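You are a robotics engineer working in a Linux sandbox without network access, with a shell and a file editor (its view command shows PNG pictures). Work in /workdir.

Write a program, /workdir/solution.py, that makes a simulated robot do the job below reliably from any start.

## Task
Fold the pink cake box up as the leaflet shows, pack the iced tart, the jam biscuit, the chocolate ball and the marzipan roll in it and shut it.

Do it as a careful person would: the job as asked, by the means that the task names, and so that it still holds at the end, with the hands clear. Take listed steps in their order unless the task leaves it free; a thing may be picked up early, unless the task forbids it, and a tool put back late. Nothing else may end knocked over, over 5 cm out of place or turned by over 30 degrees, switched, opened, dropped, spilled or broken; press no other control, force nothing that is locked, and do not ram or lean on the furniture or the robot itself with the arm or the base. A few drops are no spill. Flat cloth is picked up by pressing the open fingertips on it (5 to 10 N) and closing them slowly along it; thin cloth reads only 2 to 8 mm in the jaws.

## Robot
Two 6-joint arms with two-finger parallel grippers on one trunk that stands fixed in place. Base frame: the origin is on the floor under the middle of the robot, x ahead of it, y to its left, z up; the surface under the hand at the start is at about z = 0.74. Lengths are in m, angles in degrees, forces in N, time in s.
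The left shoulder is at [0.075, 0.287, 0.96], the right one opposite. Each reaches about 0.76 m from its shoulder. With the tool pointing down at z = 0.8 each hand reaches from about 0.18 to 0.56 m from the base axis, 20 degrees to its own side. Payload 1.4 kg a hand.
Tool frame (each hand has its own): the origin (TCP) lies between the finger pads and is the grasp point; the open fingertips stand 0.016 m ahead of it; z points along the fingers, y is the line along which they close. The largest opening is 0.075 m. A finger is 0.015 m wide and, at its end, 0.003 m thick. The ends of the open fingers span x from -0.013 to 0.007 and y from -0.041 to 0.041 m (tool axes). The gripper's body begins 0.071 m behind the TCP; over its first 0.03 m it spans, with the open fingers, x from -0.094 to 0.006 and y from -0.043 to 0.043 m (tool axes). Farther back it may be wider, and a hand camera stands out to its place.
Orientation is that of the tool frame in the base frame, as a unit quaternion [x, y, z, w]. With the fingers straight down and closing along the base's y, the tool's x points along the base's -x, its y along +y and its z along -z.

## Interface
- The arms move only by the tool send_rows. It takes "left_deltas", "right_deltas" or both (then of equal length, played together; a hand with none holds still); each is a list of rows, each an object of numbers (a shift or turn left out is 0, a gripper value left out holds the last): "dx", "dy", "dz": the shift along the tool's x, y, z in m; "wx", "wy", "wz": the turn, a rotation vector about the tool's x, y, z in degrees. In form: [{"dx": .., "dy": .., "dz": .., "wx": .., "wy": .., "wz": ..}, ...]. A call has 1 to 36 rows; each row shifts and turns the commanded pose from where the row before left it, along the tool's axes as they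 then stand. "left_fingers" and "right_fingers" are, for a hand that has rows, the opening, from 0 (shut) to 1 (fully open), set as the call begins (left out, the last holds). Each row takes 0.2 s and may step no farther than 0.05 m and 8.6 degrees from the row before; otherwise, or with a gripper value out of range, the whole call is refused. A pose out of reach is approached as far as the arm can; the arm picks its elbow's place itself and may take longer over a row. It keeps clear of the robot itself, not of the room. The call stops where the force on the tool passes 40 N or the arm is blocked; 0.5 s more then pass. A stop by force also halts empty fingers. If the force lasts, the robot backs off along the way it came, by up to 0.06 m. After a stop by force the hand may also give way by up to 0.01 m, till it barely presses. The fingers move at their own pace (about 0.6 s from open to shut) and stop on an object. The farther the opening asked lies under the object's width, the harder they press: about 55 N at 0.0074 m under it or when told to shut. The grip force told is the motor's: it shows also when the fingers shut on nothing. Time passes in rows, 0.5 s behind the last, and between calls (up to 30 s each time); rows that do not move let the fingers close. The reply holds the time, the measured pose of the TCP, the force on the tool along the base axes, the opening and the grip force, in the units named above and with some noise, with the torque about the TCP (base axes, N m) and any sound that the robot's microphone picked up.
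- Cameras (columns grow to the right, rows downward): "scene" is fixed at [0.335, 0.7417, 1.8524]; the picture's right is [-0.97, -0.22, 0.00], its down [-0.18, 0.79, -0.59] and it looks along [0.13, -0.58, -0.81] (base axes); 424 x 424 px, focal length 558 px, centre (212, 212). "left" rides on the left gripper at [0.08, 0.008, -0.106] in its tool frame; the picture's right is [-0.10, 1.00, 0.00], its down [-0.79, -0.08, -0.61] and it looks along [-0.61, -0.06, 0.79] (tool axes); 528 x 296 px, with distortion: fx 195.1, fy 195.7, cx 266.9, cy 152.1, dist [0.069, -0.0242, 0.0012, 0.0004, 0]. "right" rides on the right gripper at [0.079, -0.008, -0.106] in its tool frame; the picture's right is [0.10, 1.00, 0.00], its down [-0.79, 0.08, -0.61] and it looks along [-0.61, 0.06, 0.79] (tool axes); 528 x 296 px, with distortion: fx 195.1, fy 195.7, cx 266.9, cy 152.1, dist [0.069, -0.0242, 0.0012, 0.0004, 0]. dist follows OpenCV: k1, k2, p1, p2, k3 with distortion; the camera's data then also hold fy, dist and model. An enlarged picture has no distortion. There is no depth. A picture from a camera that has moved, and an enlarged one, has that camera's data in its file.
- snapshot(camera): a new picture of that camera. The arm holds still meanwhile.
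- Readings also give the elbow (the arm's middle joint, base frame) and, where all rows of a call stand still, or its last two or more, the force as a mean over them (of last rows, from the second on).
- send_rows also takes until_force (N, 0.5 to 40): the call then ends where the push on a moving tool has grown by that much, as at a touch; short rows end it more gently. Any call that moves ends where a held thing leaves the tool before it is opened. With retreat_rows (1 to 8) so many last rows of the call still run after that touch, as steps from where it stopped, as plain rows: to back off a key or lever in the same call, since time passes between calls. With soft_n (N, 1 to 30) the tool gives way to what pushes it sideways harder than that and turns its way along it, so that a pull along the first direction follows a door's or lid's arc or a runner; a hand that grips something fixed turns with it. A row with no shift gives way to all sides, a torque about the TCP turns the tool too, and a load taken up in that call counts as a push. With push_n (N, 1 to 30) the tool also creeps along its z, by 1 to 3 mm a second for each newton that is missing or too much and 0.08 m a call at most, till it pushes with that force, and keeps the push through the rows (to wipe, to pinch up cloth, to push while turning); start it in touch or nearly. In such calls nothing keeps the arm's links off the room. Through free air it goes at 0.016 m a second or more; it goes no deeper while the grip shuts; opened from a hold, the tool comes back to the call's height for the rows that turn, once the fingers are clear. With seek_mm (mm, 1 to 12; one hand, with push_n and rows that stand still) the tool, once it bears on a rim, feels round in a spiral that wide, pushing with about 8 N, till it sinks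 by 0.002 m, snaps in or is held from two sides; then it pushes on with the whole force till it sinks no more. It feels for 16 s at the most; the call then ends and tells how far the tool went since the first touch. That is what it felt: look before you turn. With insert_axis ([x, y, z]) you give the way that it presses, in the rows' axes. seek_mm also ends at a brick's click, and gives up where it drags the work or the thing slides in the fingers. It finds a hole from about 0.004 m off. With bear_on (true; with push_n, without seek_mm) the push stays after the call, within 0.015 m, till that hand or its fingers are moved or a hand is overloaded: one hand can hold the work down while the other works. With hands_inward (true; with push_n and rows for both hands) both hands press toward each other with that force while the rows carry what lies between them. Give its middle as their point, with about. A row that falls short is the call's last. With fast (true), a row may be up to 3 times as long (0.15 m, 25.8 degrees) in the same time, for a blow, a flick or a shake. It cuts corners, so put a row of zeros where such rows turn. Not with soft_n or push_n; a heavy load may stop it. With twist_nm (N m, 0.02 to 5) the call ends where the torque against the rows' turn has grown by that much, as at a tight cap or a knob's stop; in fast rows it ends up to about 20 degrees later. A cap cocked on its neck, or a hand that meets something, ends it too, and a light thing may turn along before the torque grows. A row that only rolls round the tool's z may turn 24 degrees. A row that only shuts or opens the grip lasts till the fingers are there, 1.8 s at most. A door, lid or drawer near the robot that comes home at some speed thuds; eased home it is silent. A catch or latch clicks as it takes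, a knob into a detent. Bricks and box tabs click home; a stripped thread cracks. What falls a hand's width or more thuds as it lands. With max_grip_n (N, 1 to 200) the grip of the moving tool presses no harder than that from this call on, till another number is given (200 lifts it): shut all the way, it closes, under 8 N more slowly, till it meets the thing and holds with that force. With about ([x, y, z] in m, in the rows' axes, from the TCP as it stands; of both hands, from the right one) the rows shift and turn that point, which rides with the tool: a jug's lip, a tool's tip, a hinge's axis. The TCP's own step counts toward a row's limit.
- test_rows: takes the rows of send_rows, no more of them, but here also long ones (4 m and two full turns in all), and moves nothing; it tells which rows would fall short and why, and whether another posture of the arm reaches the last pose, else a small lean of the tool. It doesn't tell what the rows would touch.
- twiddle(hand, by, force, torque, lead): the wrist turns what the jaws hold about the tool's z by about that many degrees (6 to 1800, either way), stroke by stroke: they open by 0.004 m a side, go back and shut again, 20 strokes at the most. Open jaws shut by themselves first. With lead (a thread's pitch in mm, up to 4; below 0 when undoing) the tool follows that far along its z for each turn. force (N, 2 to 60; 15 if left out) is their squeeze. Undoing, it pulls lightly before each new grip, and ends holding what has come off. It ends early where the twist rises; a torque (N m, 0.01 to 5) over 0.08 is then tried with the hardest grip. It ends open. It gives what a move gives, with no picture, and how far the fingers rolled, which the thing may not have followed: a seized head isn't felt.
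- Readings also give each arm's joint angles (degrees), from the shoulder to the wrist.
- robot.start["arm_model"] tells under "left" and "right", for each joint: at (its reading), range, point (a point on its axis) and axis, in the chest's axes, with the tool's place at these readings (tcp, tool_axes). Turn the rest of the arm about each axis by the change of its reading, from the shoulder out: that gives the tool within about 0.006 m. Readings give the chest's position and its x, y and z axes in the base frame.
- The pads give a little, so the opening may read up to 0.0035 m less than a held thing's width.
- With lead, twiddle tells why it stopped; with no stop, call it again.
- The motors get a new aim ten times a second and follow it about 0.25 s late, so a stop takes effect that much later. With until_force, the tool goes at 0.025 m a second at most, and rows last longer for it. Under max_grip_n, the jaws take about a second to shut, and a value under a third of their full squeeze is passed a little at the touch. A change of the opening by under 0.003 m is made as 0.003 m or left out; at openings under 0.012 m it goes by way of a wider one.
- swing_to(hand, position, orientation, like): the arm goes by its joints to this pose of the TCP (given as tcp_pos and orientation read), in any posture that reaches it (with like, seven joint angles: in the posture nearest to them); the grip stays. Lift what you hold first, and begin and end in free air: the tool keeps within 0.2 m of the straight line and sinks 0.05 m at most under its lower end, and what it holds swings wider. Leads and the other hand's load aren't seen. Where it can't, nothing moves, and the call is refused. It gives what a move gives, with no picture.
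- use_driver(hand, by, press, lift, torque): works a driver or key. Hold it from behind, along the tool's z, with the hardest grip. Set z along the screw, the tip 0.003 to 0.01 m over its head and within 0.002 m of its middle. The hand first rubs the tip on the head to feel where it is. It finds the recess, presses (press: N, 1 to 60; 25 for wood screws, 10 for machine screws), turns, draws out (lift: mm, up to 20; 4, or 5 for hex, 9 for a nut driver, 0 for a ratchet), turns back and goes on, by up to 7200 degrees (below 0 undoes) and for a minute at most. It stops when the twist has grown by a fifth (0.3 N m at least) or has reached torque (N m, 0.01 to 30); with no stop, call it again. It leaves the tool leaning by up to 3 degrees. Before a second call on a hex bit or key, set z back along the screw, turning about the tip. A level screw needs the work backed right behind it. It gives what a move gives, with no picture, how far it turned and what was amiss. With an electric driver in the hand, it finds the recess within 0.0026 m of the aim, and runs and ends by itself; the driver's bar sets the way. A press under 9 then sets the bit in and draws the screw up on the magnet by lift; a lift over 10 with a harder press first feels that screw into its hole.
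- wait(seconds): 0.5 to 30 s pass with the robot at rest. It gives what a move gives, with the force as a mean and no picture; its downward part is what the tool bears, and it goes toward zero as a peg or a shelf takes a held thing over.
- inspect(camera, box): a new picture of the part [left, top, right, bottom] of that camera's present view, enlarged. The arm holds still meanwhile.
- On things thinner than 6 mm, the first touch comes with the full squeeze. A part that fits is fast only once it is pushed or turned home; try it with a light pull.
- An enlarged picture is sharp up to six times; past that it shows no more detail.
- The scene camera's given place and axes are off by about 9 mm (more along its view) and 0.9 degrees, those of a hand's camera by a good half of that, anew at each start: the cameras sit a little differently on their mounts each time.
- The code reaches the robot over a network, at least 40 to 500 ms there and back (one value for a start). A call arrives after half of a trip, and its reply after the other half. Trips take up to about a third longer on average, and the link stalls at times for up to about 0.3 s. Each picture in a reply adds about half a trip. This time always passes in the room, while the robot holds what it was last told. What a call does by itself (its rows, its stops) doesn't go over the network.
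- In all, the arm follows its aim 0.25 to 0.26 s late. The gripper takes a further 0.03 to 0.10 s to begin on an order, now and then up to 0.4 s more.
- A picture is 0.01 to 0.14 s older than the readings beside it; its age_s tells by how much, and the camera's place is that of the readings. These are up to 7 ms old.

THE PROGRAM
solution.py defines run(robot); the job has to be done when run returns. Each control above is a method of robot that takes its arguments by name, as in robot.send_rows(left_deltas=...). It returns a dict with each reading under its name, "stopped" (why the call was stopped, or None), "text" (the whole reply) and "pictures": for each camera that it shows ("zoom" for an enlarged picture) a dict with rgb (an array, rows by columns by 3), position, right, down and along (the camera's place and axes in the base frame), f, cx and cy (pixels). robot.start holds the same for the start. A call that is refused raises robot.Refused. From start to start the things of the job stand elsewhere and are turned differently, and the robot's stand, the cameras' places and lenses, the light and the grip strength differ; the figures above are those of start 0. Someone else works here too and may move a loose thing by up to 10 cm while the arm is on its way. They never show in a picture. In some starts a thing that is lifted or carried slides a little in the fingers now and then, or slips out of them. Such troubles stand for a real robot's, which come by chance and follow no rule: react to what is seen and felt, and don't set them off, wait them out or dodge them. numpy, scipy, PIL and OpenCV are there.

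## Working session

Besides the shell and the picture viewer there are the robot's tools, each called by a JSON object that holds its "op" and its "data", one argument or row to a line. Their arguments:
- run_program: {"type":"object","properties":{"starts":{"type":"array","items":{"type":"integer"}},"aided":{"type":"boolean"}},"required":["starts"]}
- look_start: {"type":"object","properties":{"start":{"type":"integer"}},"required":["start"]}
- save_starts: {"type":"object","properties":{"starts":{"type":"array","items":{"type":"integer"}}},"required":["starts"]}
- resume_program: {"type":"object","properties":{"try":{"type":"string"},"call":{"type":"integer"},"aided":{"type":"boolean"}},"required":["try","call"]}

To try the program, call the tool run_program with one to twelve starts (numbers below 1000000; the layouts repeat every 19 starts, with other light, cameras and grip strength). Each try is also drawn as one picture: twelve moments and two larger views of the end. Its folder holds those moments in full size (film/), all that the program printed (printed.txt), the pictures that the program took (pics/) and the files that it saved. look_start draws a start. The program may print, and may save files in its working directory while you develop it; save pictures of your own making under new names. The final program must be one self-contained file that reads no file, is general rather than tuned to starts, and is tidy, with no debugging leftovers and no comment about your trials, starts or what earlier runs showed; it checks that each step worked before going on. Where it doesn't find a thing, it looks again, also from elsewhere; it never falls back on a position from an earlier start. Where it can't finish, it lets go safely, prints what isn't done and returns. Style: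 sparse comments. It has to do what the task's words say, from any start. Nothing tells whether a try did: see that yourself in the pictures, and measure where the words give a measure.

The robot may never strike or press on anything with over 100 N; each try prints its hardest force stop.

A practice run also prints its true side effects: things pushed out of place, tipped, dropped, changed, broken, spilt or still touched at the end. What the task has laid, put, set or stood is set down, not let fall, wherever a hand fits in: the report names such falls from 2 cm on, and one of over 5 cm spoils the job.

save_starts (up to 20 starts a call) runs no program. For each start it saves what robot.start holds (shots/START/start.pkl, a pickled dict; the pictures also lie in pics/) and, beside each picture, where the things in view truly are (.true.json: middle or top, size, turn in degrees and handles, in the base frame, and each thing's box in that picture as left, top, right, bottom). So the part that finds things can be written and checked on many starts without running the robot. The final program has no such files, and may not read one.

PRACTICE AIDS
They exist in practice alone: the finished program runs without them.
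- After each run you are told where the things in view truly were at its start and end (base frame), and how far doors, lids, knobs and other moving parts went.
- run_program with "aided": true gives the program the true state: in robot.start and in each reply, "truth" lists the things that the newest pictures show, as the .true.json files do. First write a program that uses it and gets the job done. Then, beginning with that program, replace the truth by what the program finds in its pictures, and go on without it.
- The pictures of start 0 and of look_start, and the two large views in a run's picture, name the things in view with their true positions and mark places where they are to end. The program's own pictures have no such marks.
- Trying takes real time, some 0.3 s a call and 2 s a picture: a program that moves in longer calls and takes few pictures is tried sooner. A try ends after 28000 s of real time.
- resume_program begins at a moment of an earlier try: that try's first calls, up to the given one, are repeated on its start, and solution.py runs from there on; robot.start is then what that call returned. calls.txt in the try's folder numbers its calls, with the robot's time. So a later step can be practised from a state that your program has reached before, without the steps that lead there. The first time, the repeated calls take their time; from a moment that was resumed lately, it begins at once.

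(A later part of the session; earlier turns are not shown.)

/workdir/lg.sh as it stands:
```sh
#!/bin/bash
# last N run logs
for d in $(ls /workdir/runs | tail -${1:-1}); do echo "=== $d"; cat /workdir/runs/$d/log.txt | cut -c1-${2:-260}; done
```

```bash
cd /workdir; ./lg.sh 1 | sed 's/l[fb]e=[-0-9()]* //g; s/lw=[-0-9()]* //; s/([-0-9]*)//g'
```

```text
=== 043_start0
  look#237 r ok=True shift 11.6 q 94 [0.02, 0.02]
239 402s behind r [  -5.4 -183.7   58.6] f [ 0.2  0.3 -0.7] w48 e [ 0.4  0.  -0.4  0.1  0.4  0.4] | front=81 back=88 ro=42 rt=31 ri=8 rfe=85 | [359 235  -1]  [352 233   0]
241 406s 115 r [ -2.9 -99.1  71.9] f [ 0.3  1.4 -1.5] w48 e [ 0.5  0.1 -0.2 -0.1  0.3  0.4] | back=88 ro=74 rt=40 ri=10 rfe=86 rbe=88 | [359 235  -1]  [352 233   0]
243 408s 180 r [ -0.5 -73.3  51.7] f [ 0.9  0.9 -3. ] w48 e [ 0.5  0.3  1.  -0.2  1.3  0.4] | front=81 back=88 ro=86 rt=70 ri=18 rfe=89 rbe=89 | [359 235  -1]  [352 233   0]
245 410s fork 200 r [ -0.4 -73.5  42.9] f [ 0.5 -0.2 -4.1] w44 e [0.4 1.2 1.1 1.5 1.4 0.1] | back=88 ro=86 rt=66 ri=43 rfe=91 rbe=89 | [359 235  -1]  [352 233   0]
247 412s fork 220 r [ -0.6 -79.8  26.5] f [-0.  -0.4 -2.2] w36 e [0.3 0.4 1.2 1.1 0.6 0. ] | back=88 ro=88 rt=75 ri=70 rfe=89 rbe=89 | [359 235  -1]  [352 233   0]
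249 414s fork 240 r [ -1.2 -84.3  19.2] f [ 0.2 -0.4 -2.2] w24 e [0.3 0.3 1.3 0.8 0.7 0.2] | back=88 ro=89 rt=87 ri=80 rfe=89 rbe=90 | [359 235  -1]  [352 233   0]
== ck 240 call 249 t 414.3
251 417s down r [ -2.2 -79.3   4.7] f [ 0.6 -0.5 -4.3] w20 e [ 0.3  0.2  2.9  0.2  1.  -0.1] | front=84 back=88 ro=89 rt=86 ri=82 rfe=89 rbe=90 | [360 234  -1]  [352 233   0]
253 419s sq6 r [ -1.8 -81.1   5.1] f [ 0.5 -0.1 -4.6] w10 e [ 0.3  0.2  3.1 -0.2  0.7 -0.1] | front=84 back=88 ro=89 rt=75 ri=101 rfe=90 rbe=90 | [359 234  -1]  [352 233   0]
255 421s sq15 r [ -2.5 -82.8   5.1] f [ 0.4  0.  -4.5] w6 e [ 0.3  0.4  2.6 -0.2  0.5 -0.1] | front=84 back=88 ro=90 rt=73 ri=108 rfe=90 rbe=90 | [359 234  -1]  [352 233   0]
257 423s sq30 r [ -2.5 -82.8   5.1] f [ 0.4  0.  -4.5] w6 e [ 0.3  0.4  2.6 -0.2  0.5 -0.1] | front=84 back=88 ro=90 rt=73 ri=108 rfe=90 rbe=90 | [359 234  -1]  [352 233   0]
259 425s sq55 r [ -2.5 -82.8   5.1] f [ 0.4  0.  -4.5] w5 e [ 0.3  0.4  2.6 -0.3  0.5  0.1] | front=84 back=88 ro=90 rt=73 ri=108 rfe=90 rbe=90 | [359 234  -1]  [352 233   0]
261 428s press r [ -2.8 -84.6   2.9] f [  0.1  -0.3 -13.9] w5 e [0.3 4.5 3.6 1.2 0.4 0.4] | front=84 back=88 ro=90 rt=73 ri=108 rfe=90 rbe=90 | [359 234  -1]  [352 233   0]
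263 430s ease r [ -3.  -84.6   2.8] f [  0.2  -0.1 -14.3] w6 e [0.2 4.1 4.3 0.6 0.3 0.2] | front=84 back=88 ro=90 rt=74 ri=106 rfe=90 rbe=90 | [359 234  -1]  [352 233   0]
266 436s 13 r [ -2.2 -83.1   5.9] f [ 0.2 -0.6 -0. ] w13 e [ 0.3 -0.4  0.8  0.5  0.7  0.2] | front=84 back=88 ro=90 rt=72 ri=104 rfe=90 rbe=90 | [359 234  -2]  [352 233   0]
268 438s 25 r [ -2.2 -83.    5.9] f [ 0.1 -0.6  0.1] w25 e [ 0.2 -0.4  0.6  0.6  0.6  0.2] | front=84 back=88 ro=89 rt=71 ri=98 rfe=89 rbe=90 | [359 234  -2]  [352 233   0]
```

```bash
cd /workdir && ls && wc -l src/*.py dev/*.py && cat src/a_geometry.py src/b_vision.py
```

```text
dev
lay.py
lay2.py
lg.sh
mont.py
pics
runs
shots
solution.py
src
start0
tmp
   214 src/a_geometry.py
   164 src/b_vision.py
   274 src/c_rig.py
   101 src/d_hands.py
   196 src/e_fold.py
     2 dev/build.py
     5 dev/colchk.py
    48 dev/colfit.py
    17 dev/colfit2.py
    24 dev/colfit3.py
    17 dev/colfit4.py
    21 dev/colfit5.py
   949 dev/core.py
     5 dev/d1.py
    10 dev/d2.py
    11 dev/d3.py
    19 dev/dbg.py
    57 dev/design.py
    44 dev/dry.py
    64 dev/harness.py
    55 dev/kin.py
   213 dev/lib.py
    93 dev/old_fold.py
   125 dev/old_hands.py
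    24 dev/ortho.py
    12 dev/sol_039.py
    11 dev/t1.py
    16 dev/t10.py
    12 dev/t11.py
    13 dev/t2.py
    11 dev/t3.py
     8 dev/t4.py
    16 dev/t5.py
     8 dev/t6.py
    22 dev/t7.py
    18 dev/t8.py
    20 dev/t9.py
   120 dev/vis.py
    29 dev/viz.py
  3068 total
"""Folds the roll-end cake box, packs the four cakes and shuts it. Lengths are in mm, angles in degrees."""
from itertools import product

import cv2
import numpy as np
from scipy.ndimage import gaussian_filter1d, map_coordinates
from scipy.spatial.distance import cdist
from scipy.spatial.transform import Rotation

X, Y, Z = np.eye(3)
O = np.zeros(3)
DOWN = np.diag([-1.0, 1.0, -1.0])
TABLE = 740.0


class Failure(Exception):
    pass


def vec(*values):
    return np.array(values, float)


def unit(v):
    return np.asarray(v, float) / np.linalg.norm(v)


def turn(rotvec):
    return cv2.Rodrigues(np.radians(np.asarray(rotvec, float)))[0]


def rot(axis, angle):
    return turn(unit(axis) * angle)


def rotvec(R):
    return np.degrees(Rotation.from_matrix(R).as_rotvec())


def heading(angle):
    return rot(Z, angle) @ X


def bearing(v):
    return np.degrees(np.arctan2(v[1], v[0]))


def wrap(angle, period=360):
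    return (angle + period / 2) % period - period / 2


# ---------------------------------------------------------------- arm kinematics; a pose is (fingertips, tool axes)

TIP = vec(0, 0, 16)
JOINT_RANGE = np.array([[-148, 173], [-88, 118], [32, 175], [-88, 88], [2, 178], [-118, 118]], float)
JOINT_STIFFNESS = vec(80, 80, 80, 10, 10, 10) * 1000
JOINT_DRAG = vec(0.1, 0.35, 0.28, 0.17, 0.17, 0.17)
UPPER_ARM, FOREARM, ELBOW_BEND, REACH = 264.0, 252.3, np.radians(13.77), 507.0


def shoulder(side):
    return vec(60, 300 * side, 960)


def inverse(side, tip, R, reach=np.inf):
    wrist = tip - 43.8 * R[:, 0] - 182.4 * R[:, 2] - shoulder(side)
    out = heading(bearing(wrist))
    z = R[:, 2]
    pitch = np.arctan2(z @ out, z[2]) % (2 * np.pi)
    r, h = wrist @ out - 20 - 74 * np.sin(pitch), wrist[2] - 74 * np.cos(pitch)
    r = min(r, np.sqrt(reach ** 2 - h * h))
    c = (r * r + h * h - UPPER_ARM ** 2 - FOREARM ** 2) / (2 * UPPER_ARM * FOREARM)
    elbow = np.arccos(np.clip(c, -1, 1))
    q2 = np.arctan2(r, h) - np.arctan2(FOREARM * np.sin(elbow), UPPER_ARM + FOREARM * np.cos(elbow))
    q3 = elbow + ELBOW_BEND
    x = out * np.cos(pitch) - Z * np.sin(pitch)
    roll = np.arctan2(np.cross(x, R[:, 0]) @ z, x @ R[:, 0])
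    lean = np.arcsin(np.clip(z @ np.cross(Z, out), -1, 1))
    return np.degrees([-side * np.arctan2(out[1], out[0]), q2, q3, pitch - q2 - q3,
                       np.pi / 2 + side * lean, -side * roll])


def links(side, joints):
    """The pose, and a point on each joint's axis and that axis."""
    q = np.radians(joints)
    out = heading(-side * joints[0])
    across = vec(-out[1], out[0], 0)
    link = lambda a: out * np.sin(a) + Z * np.cos(a)
    pitch = q[1] + q[2] + q[3]
    p2 = shoulder(side) + 20 * out
    p3 = p2 + UPPER_ARM * link(q[1])
    p4 = p3 + FOREARM * link(q[1] + q[2] - ELBOW_BEND)
    p5 = p4 + 74 * link(pitch)
    lean = side * (q[4] - np.pi / 2)
    x0, z = link(pitch + np.pi / 2), link(pitch) * np.cos(lean) + across * np.sin(lean)
    x = rot(z, -side * joints[5]) @ x0
    points = np.array([shoulder(side), p2, p3, p4, p5, p5])
    axes = np.array([-side * Z, across, across, across, -side * x0, -side * z])
    return p5 + 43.8 * x + 182.4 * z, np.c_[x, np.cross(z, x), z], points, axes


def forward(side, joints):
    return links(side, joints)[:2]


def jacobian(side, joints):
    tip, _, points, axes = links(side, joints)
    return np.c_[np.cross(axes, tip - points), axes].T


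def within_reach(side, tip, R):
    """The pose, drawn in toward the shoulder and turned as far as the joints' ranges call for."""
    return forward(side, np.clip(inverse(side, tip, R, 504), JOINT_RANGE[:, 0] + 2, JOINT_RANGE[:, 1] - 2))


def joint_margin(joints):
    return min(np.min(joints - JOINT_RANGE[:, 0]), np.min(JOINT_RANGE[:, 1] - joints))


HAND_BALLS = np.array([[-50, 0, -155], [-80, 54, -84], [-80, -54, -84], [85, 0, -134], [15, 0, -120],
                       [-12, 55, -55], [-12, -55, -55], [0, 30, -10], [0, -30, -10]], float)
BALL_RADII = vec(50, 20, 20, 36, 22, 28, 24, 22, 14, 14, 14, 8, 12, 12, 8, 8)


def arm_balls(side, joints):
    """The centres of balls that cover the arm from the elbow on."""
    tip, R, (_, _, elbow, wrist, hub, _), axes = links(side, joints)
    motor = 75 * side * axes[4]
    return np.r_[np.linspace(elbow, wrist, 4), [(wrist + hub) / 2 + motor, hub + motor, hub], tip + HAND_BALLS @ R.T]


def hand_distance(points, opening):
    """How far points, given in the tool's axes from the fingertips, are from the fingers, gripper and camera."""
    x, y, height = points[:, 0], np.abs(points[:, 1]), -points[:, 2]
    fingers = np.max([x - 7, 0.6 * (-x - 7 - 1.4 * height), opening / 2 - y, y - opening / 2 - 2.5 - 0.3 * height,
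                      -height, height - 63], 0)
    body = np.max([x - 7, -x - 94, y - 40 - 0.27 * opening, 63 - height], 0)
    return np.min([fingers, body, np.linalg.norm(points - [80, 0, -130], axis=1) - 30], 0)


# ---------------------------------------------------------------- the box; x points to the lid, y to the left

CARD = 1.5
HALF_DEPTH, HALF_WIDTH, HEIGHT = 58.5, 90.8, 52.0
EAR = [(60, 88.5), (60, 138.5), (64.5, 142.5), (93, 142.5), (106.5, 118), (109, 88.5)]
WING = [(112.5, 82.4), (114.5, 91), (120, 100), (133, 112), (146, 120), (158, 125.5), (202.5, 125.5), (217.5, 82.4)]


def mirrored(half):
    return half + [(x, -y) for x, y in half[::-1]]


def scaled(outline, sx, sy):
    return [(x * sx, y * sy) for x, y in outline]


# Each panel: its parent, a point on its crease, the crease's axis and its outline on the flat blank.
PANELS = {
    'floor': (None, O, X, mirrored([(-58.5, 90.8), (58.5, 90.8)])),
    'front': ('floor', -58.5 * X, Y, mirrored([(-100.2, 3), (-103, 7.4), (-110.5, 10.5), (-110.5, 88.5), (-58.5, 88.5)])),
    'back': ('floor', 58.5 * X, -Y, mirrored([(58.5, 88.5), (110.7, 88.5)])),
    'lid': ('back', 110.7 * X, -Y, mirrored([(110.7, 82.4), (223.5, 82.4)])),
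    'tuck': ('lid', 223.5 * X, -Y, mirrored([(223.5, 78), (247, 78), (256, 76), (263, 71), (267.5, 64), (269.5, 55)])),
}
for _name, _s in (('left', 1), ('right', -1)):
    for _part, _parent, _y, _outline in (
            ('outer', 'floor', 90.8, [(-58.5, 90.8), (-58.5, 142.8), (58.5, 142.8), (58.5, 90.8)]),
            ('top', _name + ' outer', 142.8, [(-55.5, 142.8), (-55.5, 147.6), (55.5, 147.6), (55.5, 142.8)]),
            ('inner', _name + ' top', 147.6, [(-55.5, 147.6), (-52.7, 197.2), (52.7, 197.2), (55.5, 147.6)]),
            ('front ear', 'front', 88.5, scaled(EAR, -1, 1)),
            ('back ear', 'back', 88.5, EAR),
            ('wing', 'lid', 82.4, WING)):
        PANELS[f'{_name} {_part}'] = (_parent, _y * _s * Y, _s * X, scaled(_outline, 1, _s))
FLAPS = list(PANELS)[1:]


def panel_frames(angles):
    """Where each panel's flat coordinates lie in the box's frame, for the angles of FLAPS."""
    frames = {'floor': (CARD / 2 * Z, np.eye(3))}
    for name, angle in zip(FLAPS, angles):
        parent, point, axis, _ = PANELS[name]
        (o, R), Q = frames[parent], turn(axis * angle)
        frames[name] = (o + R @ (point - Q @ point), R @ Q)
    return frames


def rim_points(step):
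    points, tangents, owners = [], [], []
    for i, (_, _, _, outline) in enumerate(PANELS.values()):
        corners = np.c_[outline, np.zeros(len(outline))]
        for a, b in zip(corners, np.roll(corners, -1, 0)):
            n = int(np.ceil(np.linalg.norm(b - a) / step))
            points += [a + (b - a) * k / n for k in range(n)]
            tangents += [(b - a) / n] * n
            owners += [i] * n
    return np.array(points), np.array(tangents), np.array(owners)


def face_points(step):
    grid = np.mgrid[-110:270:step, -192:197:step].reshape(2, -1).T.astype(float)
    inside = [(x, y, 0, i) for i, panel in enumerate(PANELS.values()) for x, y in grid
              if cv2.pointPolygonTest(np.float32(panel[3]), (x, y), True) > 1]
    return np.array(inside)[:, :3], np.array(inside)[:, 3].astype(int)


RIM, RIM_STEP, RIM_OWNER = rim_points(5)
FACE, FACE_OWNER = face_points(16)


def place(angles, points, owners):
    origins, axes = map(np.array, zip(*panel_frames(angles).values()))
    return origins[owners] + np.einsum('nij,nj->ni', axes[owners], points), axes[owners]


# ---------------------------------------------------------------- pictures

class Picture:
    def __init__(self, data):
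        self.rgb = np.asarray(data['rgb'])
        self.position = np.array(data['position']) * 1000
        self.axes = Rotation.from_matrix(np.c_[data['right'], data['down'], data['along']]).as_matrix()
        self.focal = vec(data['f'], data.get('fy', data['f']))
        self.centre = vec(data['cx'], data['cy']) - 0.5
        self.distortion = np.array(data.get('dist', [0] * 5), float)
        self.smooth = cv2.GaussianBlur(self.rgb.astype(np.float32), (0, 0), 0.7)
        logs = np.log(self.smooth + 8)
        self.pinkness = 0.6 * logs[..., 0] + logs[..., 2] - 1.6 * logs[..., 1]
        self.brightness = self.smooth.max(2)
        self.dark = self.brightness < 0.45 * np.percentile(self.brightness, 75)
        reddish = (logs[..., 0] > logs[..., 1] + 0.15) & (self.brightness > 45)
        candidates = self.pinkness[reddish & (self.pinkness > 0.12) & (self.brightness > 90)]
        self.pinkness -= np.median(candidates) if len(candidates) > 500 else 0.25
        self.pink = reddish & (self.pinkness > -0.11)
        self.evidence = np.where(self.pink, 1, np.where(self.dark, 0, -1)).astype(np.int8)

    def project(self, points):
        """Pixels of points given in the camera's axes."""
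        xy = points[..., :2] / np.maximum(points[..., 2:], 2)
        r2 = np.minimum(np.sum(xy * xy, -1, keepdims=True), 3)
        k1, k2, p1, p2, _ = self.distortion
        xy = xy * (1 + k1 * r2 + k2 * r2 * r2 + 2 * (xy @ [p2, p1])[..., None] * (r2 < 3)) + r2 * [p2, p1]
        return self.centre + self.focal * xy

    def rays(self, pixels):
        K = np.array([[self.focal[0], 0, self.centre[0]], [0, self.focal[1], self.centre[1]], [0, 0, 1]])
        xy = cv2.undistortPoints(np.asarray(pixels, float).reshape(-1, 1, 2), K, self.distortion).reshape(-1, 2)
        return np.c_[xy, np.ones(len(xy))]

    def holds(self, pixels, border=0):
        return np.all((pixels >= border) & (pixels <= np.array(self.rgb.shape[1::-1]) - 1 - border), -1)

    def lookup(self, image, pixels):
        """The image's value at each pixel, 0 outside of it."""
        inside = self.holds(pixels)
        u, v = np.moveaxis(np.rint(pixels * inside[..., None]).astype(int), -1, 0)
        return image[v, u] * inside

    def silhouette(self, position, axes, angles):
        pixels = self.project((place(angles, RIM, RIM_OWNER)[0] - position) @ axes)
        pixels = np.int32(np.clip(pixels, -2e4, 2e4) * 8)
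        mask = np.zeros(self.rgb.shape[:2], np.uint8)
        for i in range(len(PANELS)):
            cv2.fillPoly(mask, [pixels[RIM_OWNER == i]], 1, shift=3)
        return mask

    def agreement(self, position, axes, angles):
        return int(np.sum(self.evidence * self.silhouette(position, axes, angles)))

    def match_outline(self, position, axes, angles, span):
        """The rim points on the box's silhouette, with the pixel and normal of the pink edge nearest to each."""
        points, frames = place(angles, RIM + RIM_STEP / 2, RIM_OWNER)
        facing = np.sign(np.sum(frames[:, :, 2] * (position - points), 1))[:, None]
        points = points + facing * frames[:, :, 2] * CARD / 2
        pixels = self.project((points - position) @ axes)
        ahead = points + 0.2 * np.einsum('nij,nj->ni', frames, RIM_STEP)
        normals = (self.project((ahead - position) @ axes) - pixels)[:, ::-1] * [-1, 1]
        normals /= np.linalg.norm(normals, axis=1, keepdims=True) + 1e-9
        mask = self.silhouette(position, axes, angles).astype(int)
        side = self.lookup(mask, pixels - 3.5 * normals) - self.lookup(mask, pixels + 3.5 * normals)
        use = np.flatnonzero((side != 0) & self.holds(pixels, 5) & ((points - position) @ axes[:, 2] > 40))
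        pixels, normals = pixels[use], normals[use] * side[use, None]
        offsets = np.arange(-span - 3, span + 3.1, 0.5)
        where = np.moveaxis(pixels[:, None] + offsets[:, None] * normals[:, None], -1, 0)[::-1]
        pinkness = map_coordinates(self.pinkness, where, order=1, mode='nearest')
        brightness = map_coordinates(self.brightness, where, order=1, mode='nearest')
        slope = -2 * gaussian_filter1d(pinkness, 2, order=1, axis=1)
        usable = (np.roll(brightness, -6, 1) > 0.6 * np.roll(brightness, 6, 1)) & (np.roll(pinkness, 6, 1) > -0.13)
        usable[:, :6] = usable[:, -6:] = False
        best = np.argmax(slope * usable * np.exp(-0.35 * (offsets / span) ** 2), 1).clip(1, len(offsets) - 2)
        rows = np.arange(len(use))
        a, b, c = (slope[rows, best + k] for k in (-1, 0, 1))
        shift = offsets[best] + np.clip(0.25 * (a - c) / np.minimum(a - 2 * b + c, -1e-9), -0.5, 0.5)
        found = (b > 0.035) & usable[rows, best]
        local = (RIM + RIM_STEP / 2 + facing * Z * CARD / 2)[use][found]
        return local, RIM_OWNER[use][found], (pixels + shift[:, None] * normals)[found], normals[found]

    def fingertips(self, expected):
        """The pixels where the flanks of the two open fingers meet, or None against a busy background."""
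        grey = cv2.GaussianBlur(self.rgb.astype(np.float32).max(2), (0, 0), 0.5)
        tips = []
        for u0, v0 in np.rint(expected).astype(int):
            patch = grey[v0 - 22:v0 + 45, u0 - 35:u0 + 36]
            finger, ground = np.percentile(patch[-12:], 10), np.median(patch[:15])
            labels = cv2.connectedComponents(np.uint8(patch < finger + 0.45 * (ground - finger)))[1]
            if not labels[-1].any():
                return None
            blob = labels == np.bincount(labels[-1][labels[-1] > 0]).argmax()
            top = np.flatnonzero(blob.any(1))[0]
            if not 2 <= top <= 42:
                return None
            rows, flanks = np.arange(top + 4, top + 20), []
            for row in rows:
                columns = np.flatnonzero(blob[row])
                if columns[0] < 5 or columns[-1] > 65:
                    return None
                for column, way in ((columns[0], -1), (columns[-1], 1)):
                    profile = patch[row, column + way * np.arange(-2, 5)]
                    low, high = min(profile[:3].min(), patch[row, columns].min() + 15), profile[-2:].mean()
                    below = np.flatnonzero(profile[:-1] < (low + high) / 2)
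                    if len(below) == 0 or high - low < 25:
                        return None
                    k = below[-1]
                    part = ((low + high) / 2 - profile[k]) / max(profile[k + 1] - profile[k], 1e-3)
                    flanks.append(column + way * (k - 2 + part))
            flanks = np.reshape(flanks, (-1, 2))
            slopes, starts = np.polyfit(rows, flanks, 1)
            if np.std(rows[:, None] * slopes + starts - flanks, 0).max() > 0.5:
                return None
            row = (7 - (starts[1] - starts[0])) / (slopes[1] - slopes[0])
            tips.append((u0 - 35 + np.mean(slopes * row + starts), v0 - 22 + row))
        return np.array(tips)


def fit_box(picture, position, axes, angles, covariance, spans):
    """Corrects the camera's pose in the box's frame and the flaps' angles, whose joint covariance is given.
    Returns the correction, its covariance and how many rim points agree with it."""
    prior = np.linalg.inv(covariance)
    change, information, inliers = np.zeros(len(prior)), prior, 0
    for span in spans:
        p, R, a = position + change[:3], turn(change[3:6]) @ axes, angles + change[6:]
        local, owners, pixels, normals = picture.match_outline(p, R, a, span)
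        if len(local) < 12:
            return change, np.linalg.inv(information), 0

        def misfit(d):
            points = place(angles + d[6:], local, owners)[0] - position - d[:3]
            return np.sum((picture.project(points @ turn(d[3:6]) @ axes) - pixels) * normals, 1)

        error = misfit(change)
        J = np.array([(misfit(change + 0.01 * e) - error) / 0.01 for e in np.eye(len(prior))]).T
        error, origin = error - J @ change, change
        for k in range(10):
            weights = 0.4 / (1 + ((error + J @ change) / max(0.8, span / 3 * 0.75 ** k)) ** 2)
            information = J.T @ (J * weights[:, None]) + prior
            change = -np.linalg.solve(information, J.T @ (weights * error))
        inliers = int(np.sum(np.abs(misfit(change)) < 1.3))
        if span <= 6 and np.abs(J @ (change - origin)).max() < 0.5:
            break
    return change, np.linalg.inv(information), inliers


def search_box(views, angles, centre, reach, yaws):
    """The box poses (x, y, yaw) around centre that best cover the pink in views of (picture, position, axes)."""
    points = place(angles, FACE, FACE_OWNER)[0]
    shifts = np.mgrid[-reach:reach + 1:12, -reach:reach + 1:12, 0:1].reshape(3, -1).T + vec(*centre[:2], TABLE)
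    best = []
    for yaw in yaws:
        score = 0
        for picture, position, axes in views:
            worth = cv2.GaussianBlur(np.where(picture.evidence < 0, -2, picture.evidence).astype(np.float32), (0, 0), 3)
            seen = np.float32((shifts - position) @ axes)[:, None] + np.float32(points @ rot(Z, yaw).T @ axes)
            score = score + picture.lookup(worth, picture.project(seen)).sum(1)
        best.append((score.max(), *shifts[score.argmax(), :2], yaw))
    best = np.array(best)
    peaks = (best[:, 0] >= np.roll(best[:, 0], 1)) & (best[:, 0] >= np.roll(best[:, 0], -1))
    return best[peaks][np.argsort(-best[peaks, 0])][:3, 1:]
```

```bash
cd /workdir && cat src/c_rig.py
```

```text
# ---------------------------------------------------------------- the robot and what it knows

BOX, ANGLES = slice(0, 3), slice(3, 3 + len(FLAPS))
FINGER_APEXES = np.array([[3, -38.75, -2.3], [3, 38.75, -2.3]])


class Arm:
    def __init__(self, name, start):
        self.name, self.side = name, 1 if name == 'left' else -1
        first = ANGLES.stop + (12 if self.side < 0 else 0)
        self.offsets, self.mount_errors = slice(first, first + 6), slice(first + 6, first + 12)
        self.read(start)
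        self.command = self.sent = self.reading
        self.sag, self.drag = np.zeros(6), np.zeros(6)
        self.looked_from = self.joints
        self.calibrations = 0
        (tip, R), picture = self.reading, Picture(start['pictures'][name])
        self.mount = R.T @ (picture.position - tip), R.T @ picture.axes

    def read(self, reply):
        R = Rotation.from_quat(reply[self.name + '_orientation']).as_matrix()
        self.reading = np.array(reply[self.name + '_tcp_pos']) * 1000 + R @ TIP, R
        self.joints = inverse(self.side, *self.reading)
        self.width = reply[self.name + '_width'] * 1000

    def lead(self, pose):
        """Takes a pose as the next command; returns what to send so that sag and friction are made up for."""
        joints = inverse(self.side, *pose, REACH)
        self.drag = np.clip(self.drag + (joints - inverse(self.side, *self.command, REACH)) / 2, -JOINT_DRAG, JOINT_DRAG)
        self.command = pose
        return forward(self.side, np.clip(joints + self.sag + self.drag, JOINT_RANGE[:, 0] + 1, JOINT_RANGE[:, 1] - 1))

    def strain(self):
        return inverse(self.side, *self.sent) - self.joints - self.sag - self.drag

    def camera_mount(self, state):
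        errors = state[self.mount_errors]
        return self.mount[0] + errors[:3], turn(errors[3:]) @ self.mount[1]

    def camera(self, state):
        tip, R = forward(self.side, self.joints + state[self.offsets])
        position, axes = self.camera_mount(state)
        return tip + R @ position, R @ axes


def box_frame(state):
    return vec(state[0], state[1], TABLE), rot(Z, state[2])


def rows_between(start, goal, step, swing):
    """Rows that take the fingertips straight to the goal, each with the pose it ends in."""
    (tip0, R0), (tip1, R1) = start, goal
    w = rotvec(R0.T @ R1)
    n = max(1, int(np.ceil(max(np.linalg.norm(tip1 - tip0) / step, np.linalg.norm(w) / swing))))
    poses = [(tip0 + (tip1 - tip0) * k / n, R0 @ turn(w * k / n)) for k in range(n + 1)]
    rows = []
    for (a, A), (b, B) in zip(poses, poses[1:]):
        shift = A.T @ (b - B @ TIP - a + A @ TIP) / 1000
        rows.append((dict(zip(('dx', 'dy', 'dz', 'wx', 'wy', 'wz'), map(float, (*shift, *w / n)))), (b, B)))
    return rows


class Rig:
    """Keeps one Kalman estimate of the box's pose, its flaps' angles and each arm's joint and camera errors."""

    def __init__(self, robot):
        self.robot = robot
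        self.left, self.right = self.arms = [Arm(name, robot.start) for name in ('left', 'right')]
        self.state = np.zeros(ANGLES.stop + 24)
        arm_errors = [1.2, 1.2, 1.2, 1.8, 1.8, 1.8, 4, 4, 4, 0.35, 0.35, 0.35]
        self.covariance = np.diag(vec(100, 100, 30, *[0.05] * len(FLAPS), *arm_errors * 2) ** 2)
        self.stopped = None

    def angle(self, flap):
        return self.state[ANGLES][FLAPS.index(flap)]

    def doubt(self, flap):
        return np.sqrt(np.diag(self.covariance)[ANGLES][FLAPS.index(flap)])

    def assume(self, index, value, doubt):
        self.state[index] = value
        self.covariance[index, :] = self.covariance[:, index] = 0
        self.covariance[index, index] = doubt ** 2

    def expect(self, flap, angle, doubt):
        self.assume(ANGLES.start + FLAPS.index(flap), angle, doubt)

    def loosen(self, shift, yaw):
        self.covariance[BOX, BOX] += np.diag([shift, shift, yaw]) ** 2

    def angles(self, shape):
        return [shape.get(flap, angle) for flap, angle in zip(FLAPS, self.state[ANGLES])]

    def on(self, panel, point, shape=None):
        """Where a point of the flat blank lies in the box's frame, as it's folded now or with some other angles."""
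        o, R = panel_frames(self.angles(shape or {}))[panel]
        return o + R @ point

    def to_world(self, point, R):
        o, B = box_frame(self.state)
        return o + B @ point, B @ R

    def pose(self, arm):
        """Where the fingertips truly are, in the base frame."""
        return forward(arm.side, arm.joints + self.state[arm.offsets])

    def where(self, arm, at=O):
        (o, B), (tip, R) = box_frame(self.state), self.pose(arm)
        return B.T @ (tip + R @ at - o)

    def aim_world(self, arm, point, R, force=O, at=O):
        """The command that brings the tool's point `at` there and lets it push with that force."""
        joints = inverse(arm.side, point - R @ at, R)
        torques = jacobian(arm.side, joints).T @ np.r_[force, np.cross(R @ at, force)]
        return forward(arm.side, joints - self.state[arm.offsets] + np.degrees(torques / JOINT_STIFFNESS))

    def aim(self, arm, point, R, force=O, at=O):
        return self.aim_world(arm, *self.to_world(point, R), box_frame(self.state)[1] @ force, at)

    def push(self, arm):
        """The force that the joints' deflection tells of, in the box's axes."""
        weights = 1 / vec(6, 8, 7, 0.7, 0.7, 0.7)
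        torques = JOINT_STIFFNESS * np.radians(arm.strain())
        J = jacobian(arm.side, arm.joints)[:3]
        return box_frame(self.state)[1].T @ np.linalg.lstsq(J.T * weights[:, None], weights * torques, rcond=None)[0]

    def take(self, reply):
        for arm in self.arms:
            arm.read(reply)
        self.stopped = reply['stopped'] or ('out of reach' if 'out of reach' in reply['text'] else None)
        self.clicked = 'click' in reply['text']
        return reply

    def run(self, paths, step=25, swing=7.5, openings=None, pause=0, **options):
        """Plays the arms' lists of commands together; tells whether they ran to their end."""
        plans = {}
        for arm, path in paths.items():
            plans[arm], path = [], [arm.lead(pose) for pose in path]
            for start, goal in zip([arm.sent] + path, path or [arm.sent]):
                plans[arm] += rows_between(start, goal, step, swing)
        length = max(map(len, plans.values())) + pause
        for first in range(0, length, 36):
            arguments = dict(options)
            for arm, plan in plans.items():
                plan += [({'dx': 0.0}, plan[-1][1])] * (length - len(plan))
                arguments[arm.name + '_deltas'] = [row for row, _ in plan[first:first + 36]]
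                arm.sent = plan[first:first + 36][-1][1]
            for arm, opening in (openings or {}).items():
                arguments[arm.name + '_fingers'] = float(np.clip(opening / 75, 0, 1))
            self.take(self.robot.send_rows(**arguments))
            if self.stopped:
                for arm in plans:
                    arm.command = arm.sent = arm.reading
                return False
        return True

    def move(self, arm, *path, opening=None, **options):
        return self.run({arm: list(path)}, openings=None if opening is None else {arm: opening}, **options)

    def wait(self, seconds):
        self.take(self.robot.wait(seconds=seconds))

    def transit(self, arm, goal, height):
        """Commands that rise to a height over the table, swing over by the joints and come down on the goal."""
        def raised(tip, R):
            return within_reach(arm.side, vec(*tip[:2], max(tip[2], TABLE + height)), R)

        ends = [raised(*arm.command), raised(*goal)]
        first, last = (inverse(arm.side, *pose) for pose in ends)
        path = [ends[0]]
        n = int(np.ceil(max(np.abs(last - first).max() / 14, np.linalg.norm(ends[1][0] - ends[0][0]) / 70, 1)))
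        path += [raised(*forward(arm.side, first + (last - first) * k / n)) for k in range(1, n + 1)]
        return [pose for before, pose in zip([arm.command] + path, path + [goal])
                if np.linalg.norm(pose[0] - before[0]) + np.linalg.norm(pose[1] - before[1]) > 1e-3]

    def snapshot(self, arm):
        picture = Picture(self.robot.snapshot(camera=arm.name)['pictures'][arm.name])
        R = picture.axes @ arm.mount[1].T
        arm.joints = inverse(arm.side, picture.position - R @ arm.mount[0], R)
        moved = np.minimum(np.abs(arm.joints - arm.looked_from) / 25, 1)
        self.covariance[arm.offsets, arm.offsets] += np.diag(0.04 * moved + 0.002)
        arm.looked_from = arm.joints
        if not self.stopped:
            arm.sag = np.clip(arm.sag + arm.strain(), -2, 2)
        if arm.width > 74 and arm.calibrations < 4:
            self.calibrate(arm, picture)
        return picture

    def linearise(self, function, indices):
        J = np.zeros((len(function(self.state)), len(self.state)))
        for i in indices:
            J[:, i] = (function(self.state + 0.01 * np.eye(len(self.state))[i]) - function(self.state)) / 0.01
        return J

    def calibrate(self, arm, picture):
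        """Learns how the camera sits from where it sees the open fingertips."""
        def apexes(state):
            position, axes = arm.camera_mount(state)
            return picture.project((FINGER_APEXES - position) @ axes).ravel()

        seen = picture.fingertips(picture.project((FINGER_APEXES - arm.mount[0]) @ arm.mount[1]))
        if seen is None:
            return
        J = self.linearise(apexes, np.r_[arm.mount_errors])
        spread, surprise = J @ self.covariance @ J.T + 0.8 ** 2 * np.eye(4), seen.ravel() - apexes(self.state)
        if surprise @ np.linalg.solve(spread, surprise) < 20:
            gain = self.covariance @ J.T @ np.linalg.inv(spread)
            self.state = self.state + gain @ surprise
            self.covariance = self.covariance - gain @ J @ self.covariance
            arm.calibrations += 1

    def view(self, arm, state=None):
        """The camera's pose in the box's frame."""
        state = self.state if state is None else state
        (o, B), (position, axes) = box_frame(state), arm.camera(state)
        return B.T @ (position - o), B.T @ axes

    def register(self, arm, picture, spans=(20, 12, 6, 4, 3, 3), needed=25):
        """Updates the estimate from a picture if the box is found in it about where it's expected."""
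        position, axes = self.view(arm)

        def seen(state):
            p, R = self.view(arm, state)
            return np.r_[p - position, rotvec(R @ axes.T), state[ANGLES] - self.state[ANGLES]]

        J = self.linearise(seen, np.r_[BOX, ANGLES, arm.offsets, arm.mount_errors])
        spread = J @ self.covariance @ J.T + np.diag(np.r_[[0.3] * 3, [0.1] * 3, [0.01] * len(FLAPS)]) ** 2
        change, left, inliers = fit_box(picture, position, axes, self.state[ANGLES], spread, spans)
        mask = picture.silhouette(position + change[:3], turn(change[3:6]) @ axes, self.state[ANGLES] + change[6:])
        core = cv2.erode(mask, np.ones((5, 5), np.uint8)) > 0
        around = cv2.dilate(mask, np.ones((41, 41), np.uint8)) > cv2.dilate(mask, np.ones((7, 7), np.uint8))
        self.quality = inliers, np.sum(picture.pink & around) / max(np.sum(picture.pink & core), 1), \
            np.sum((picture.evidence < 0) & core) / max(np.sum(picture.pink & core), 1)
        if inliers < needed or self.quality[1] > 0.06:
            return False
        gain = self.covariance @ J.T @ np.linalg.inv(spread)
        self.state = self.state + gain @ change
        self.covariance = self.covariance - gain @ (spread - left) @ gain.T
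        return True

    def scan(self, arm, picture, flap, low, high):
        """Sets a flap to the angle that suits the picture best."""
        view, index = self.view(arm), FLAPS.index(flap)
        candidates = np.arange(low, high + 1, 5.0)
        scores = np.array([picture.agreement(*view, np.where(np.arange(len(FLAPS)) == index, a, self.state[ANGLES]))
                           for a in candidates])
        good = candidates[scores > scores.max() - 40]
        self.expect(flap, good[np.argmin(np.abs(good - self.angle(flap)))], max(5, np.ptp(good) / 2))

    def recover(self, arm, picture, reach, yaws, others=()):
        """Searches a picture for a box that isn't where it was expected."""
        before = self.state, self.covariance
        others = [(p, p.position, p.axes) for p in others]
        best, best_score = before, -np.inf
        for pose in search_box([(picture, *arm.camera(self.state))] + others, self.state[ANGLES], self.state[BOX], reach, yaws):
            self.state, self.covariance = before[0].copy(), before[1].copy()
            for i in range(3):
                self.assume(i, pose[i], (20, 20, 8)[i])
            if self.register(arm, picture, (30, 20, 12, 6, 4, 3, 3), 50):
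                o, B = box_frame(self.state)
                views = [(picture, *self.view(arm))] + [(p, B.T @ (position - o), B.T @ axes) for p, position, axes in others]
                score = sum(p.agreement(position, axes, self.state[ANGLES]) for p, position, axes in views)
                if score > best_score:
                    best, best_score = (self.state, self.covariance), score
        self.state, self.covariance = best
        return best is not before

    def look(self, arm, scans=()):
        picture = self.snapshot(arm)
        for flap, low, high in scans:
            self.scan(arm, picture, flap, low, high)
        return self.register(arm, picture) or self.recover(arm, picture, 132, self.state[2] + np.arange(-48, 49, 6))
```

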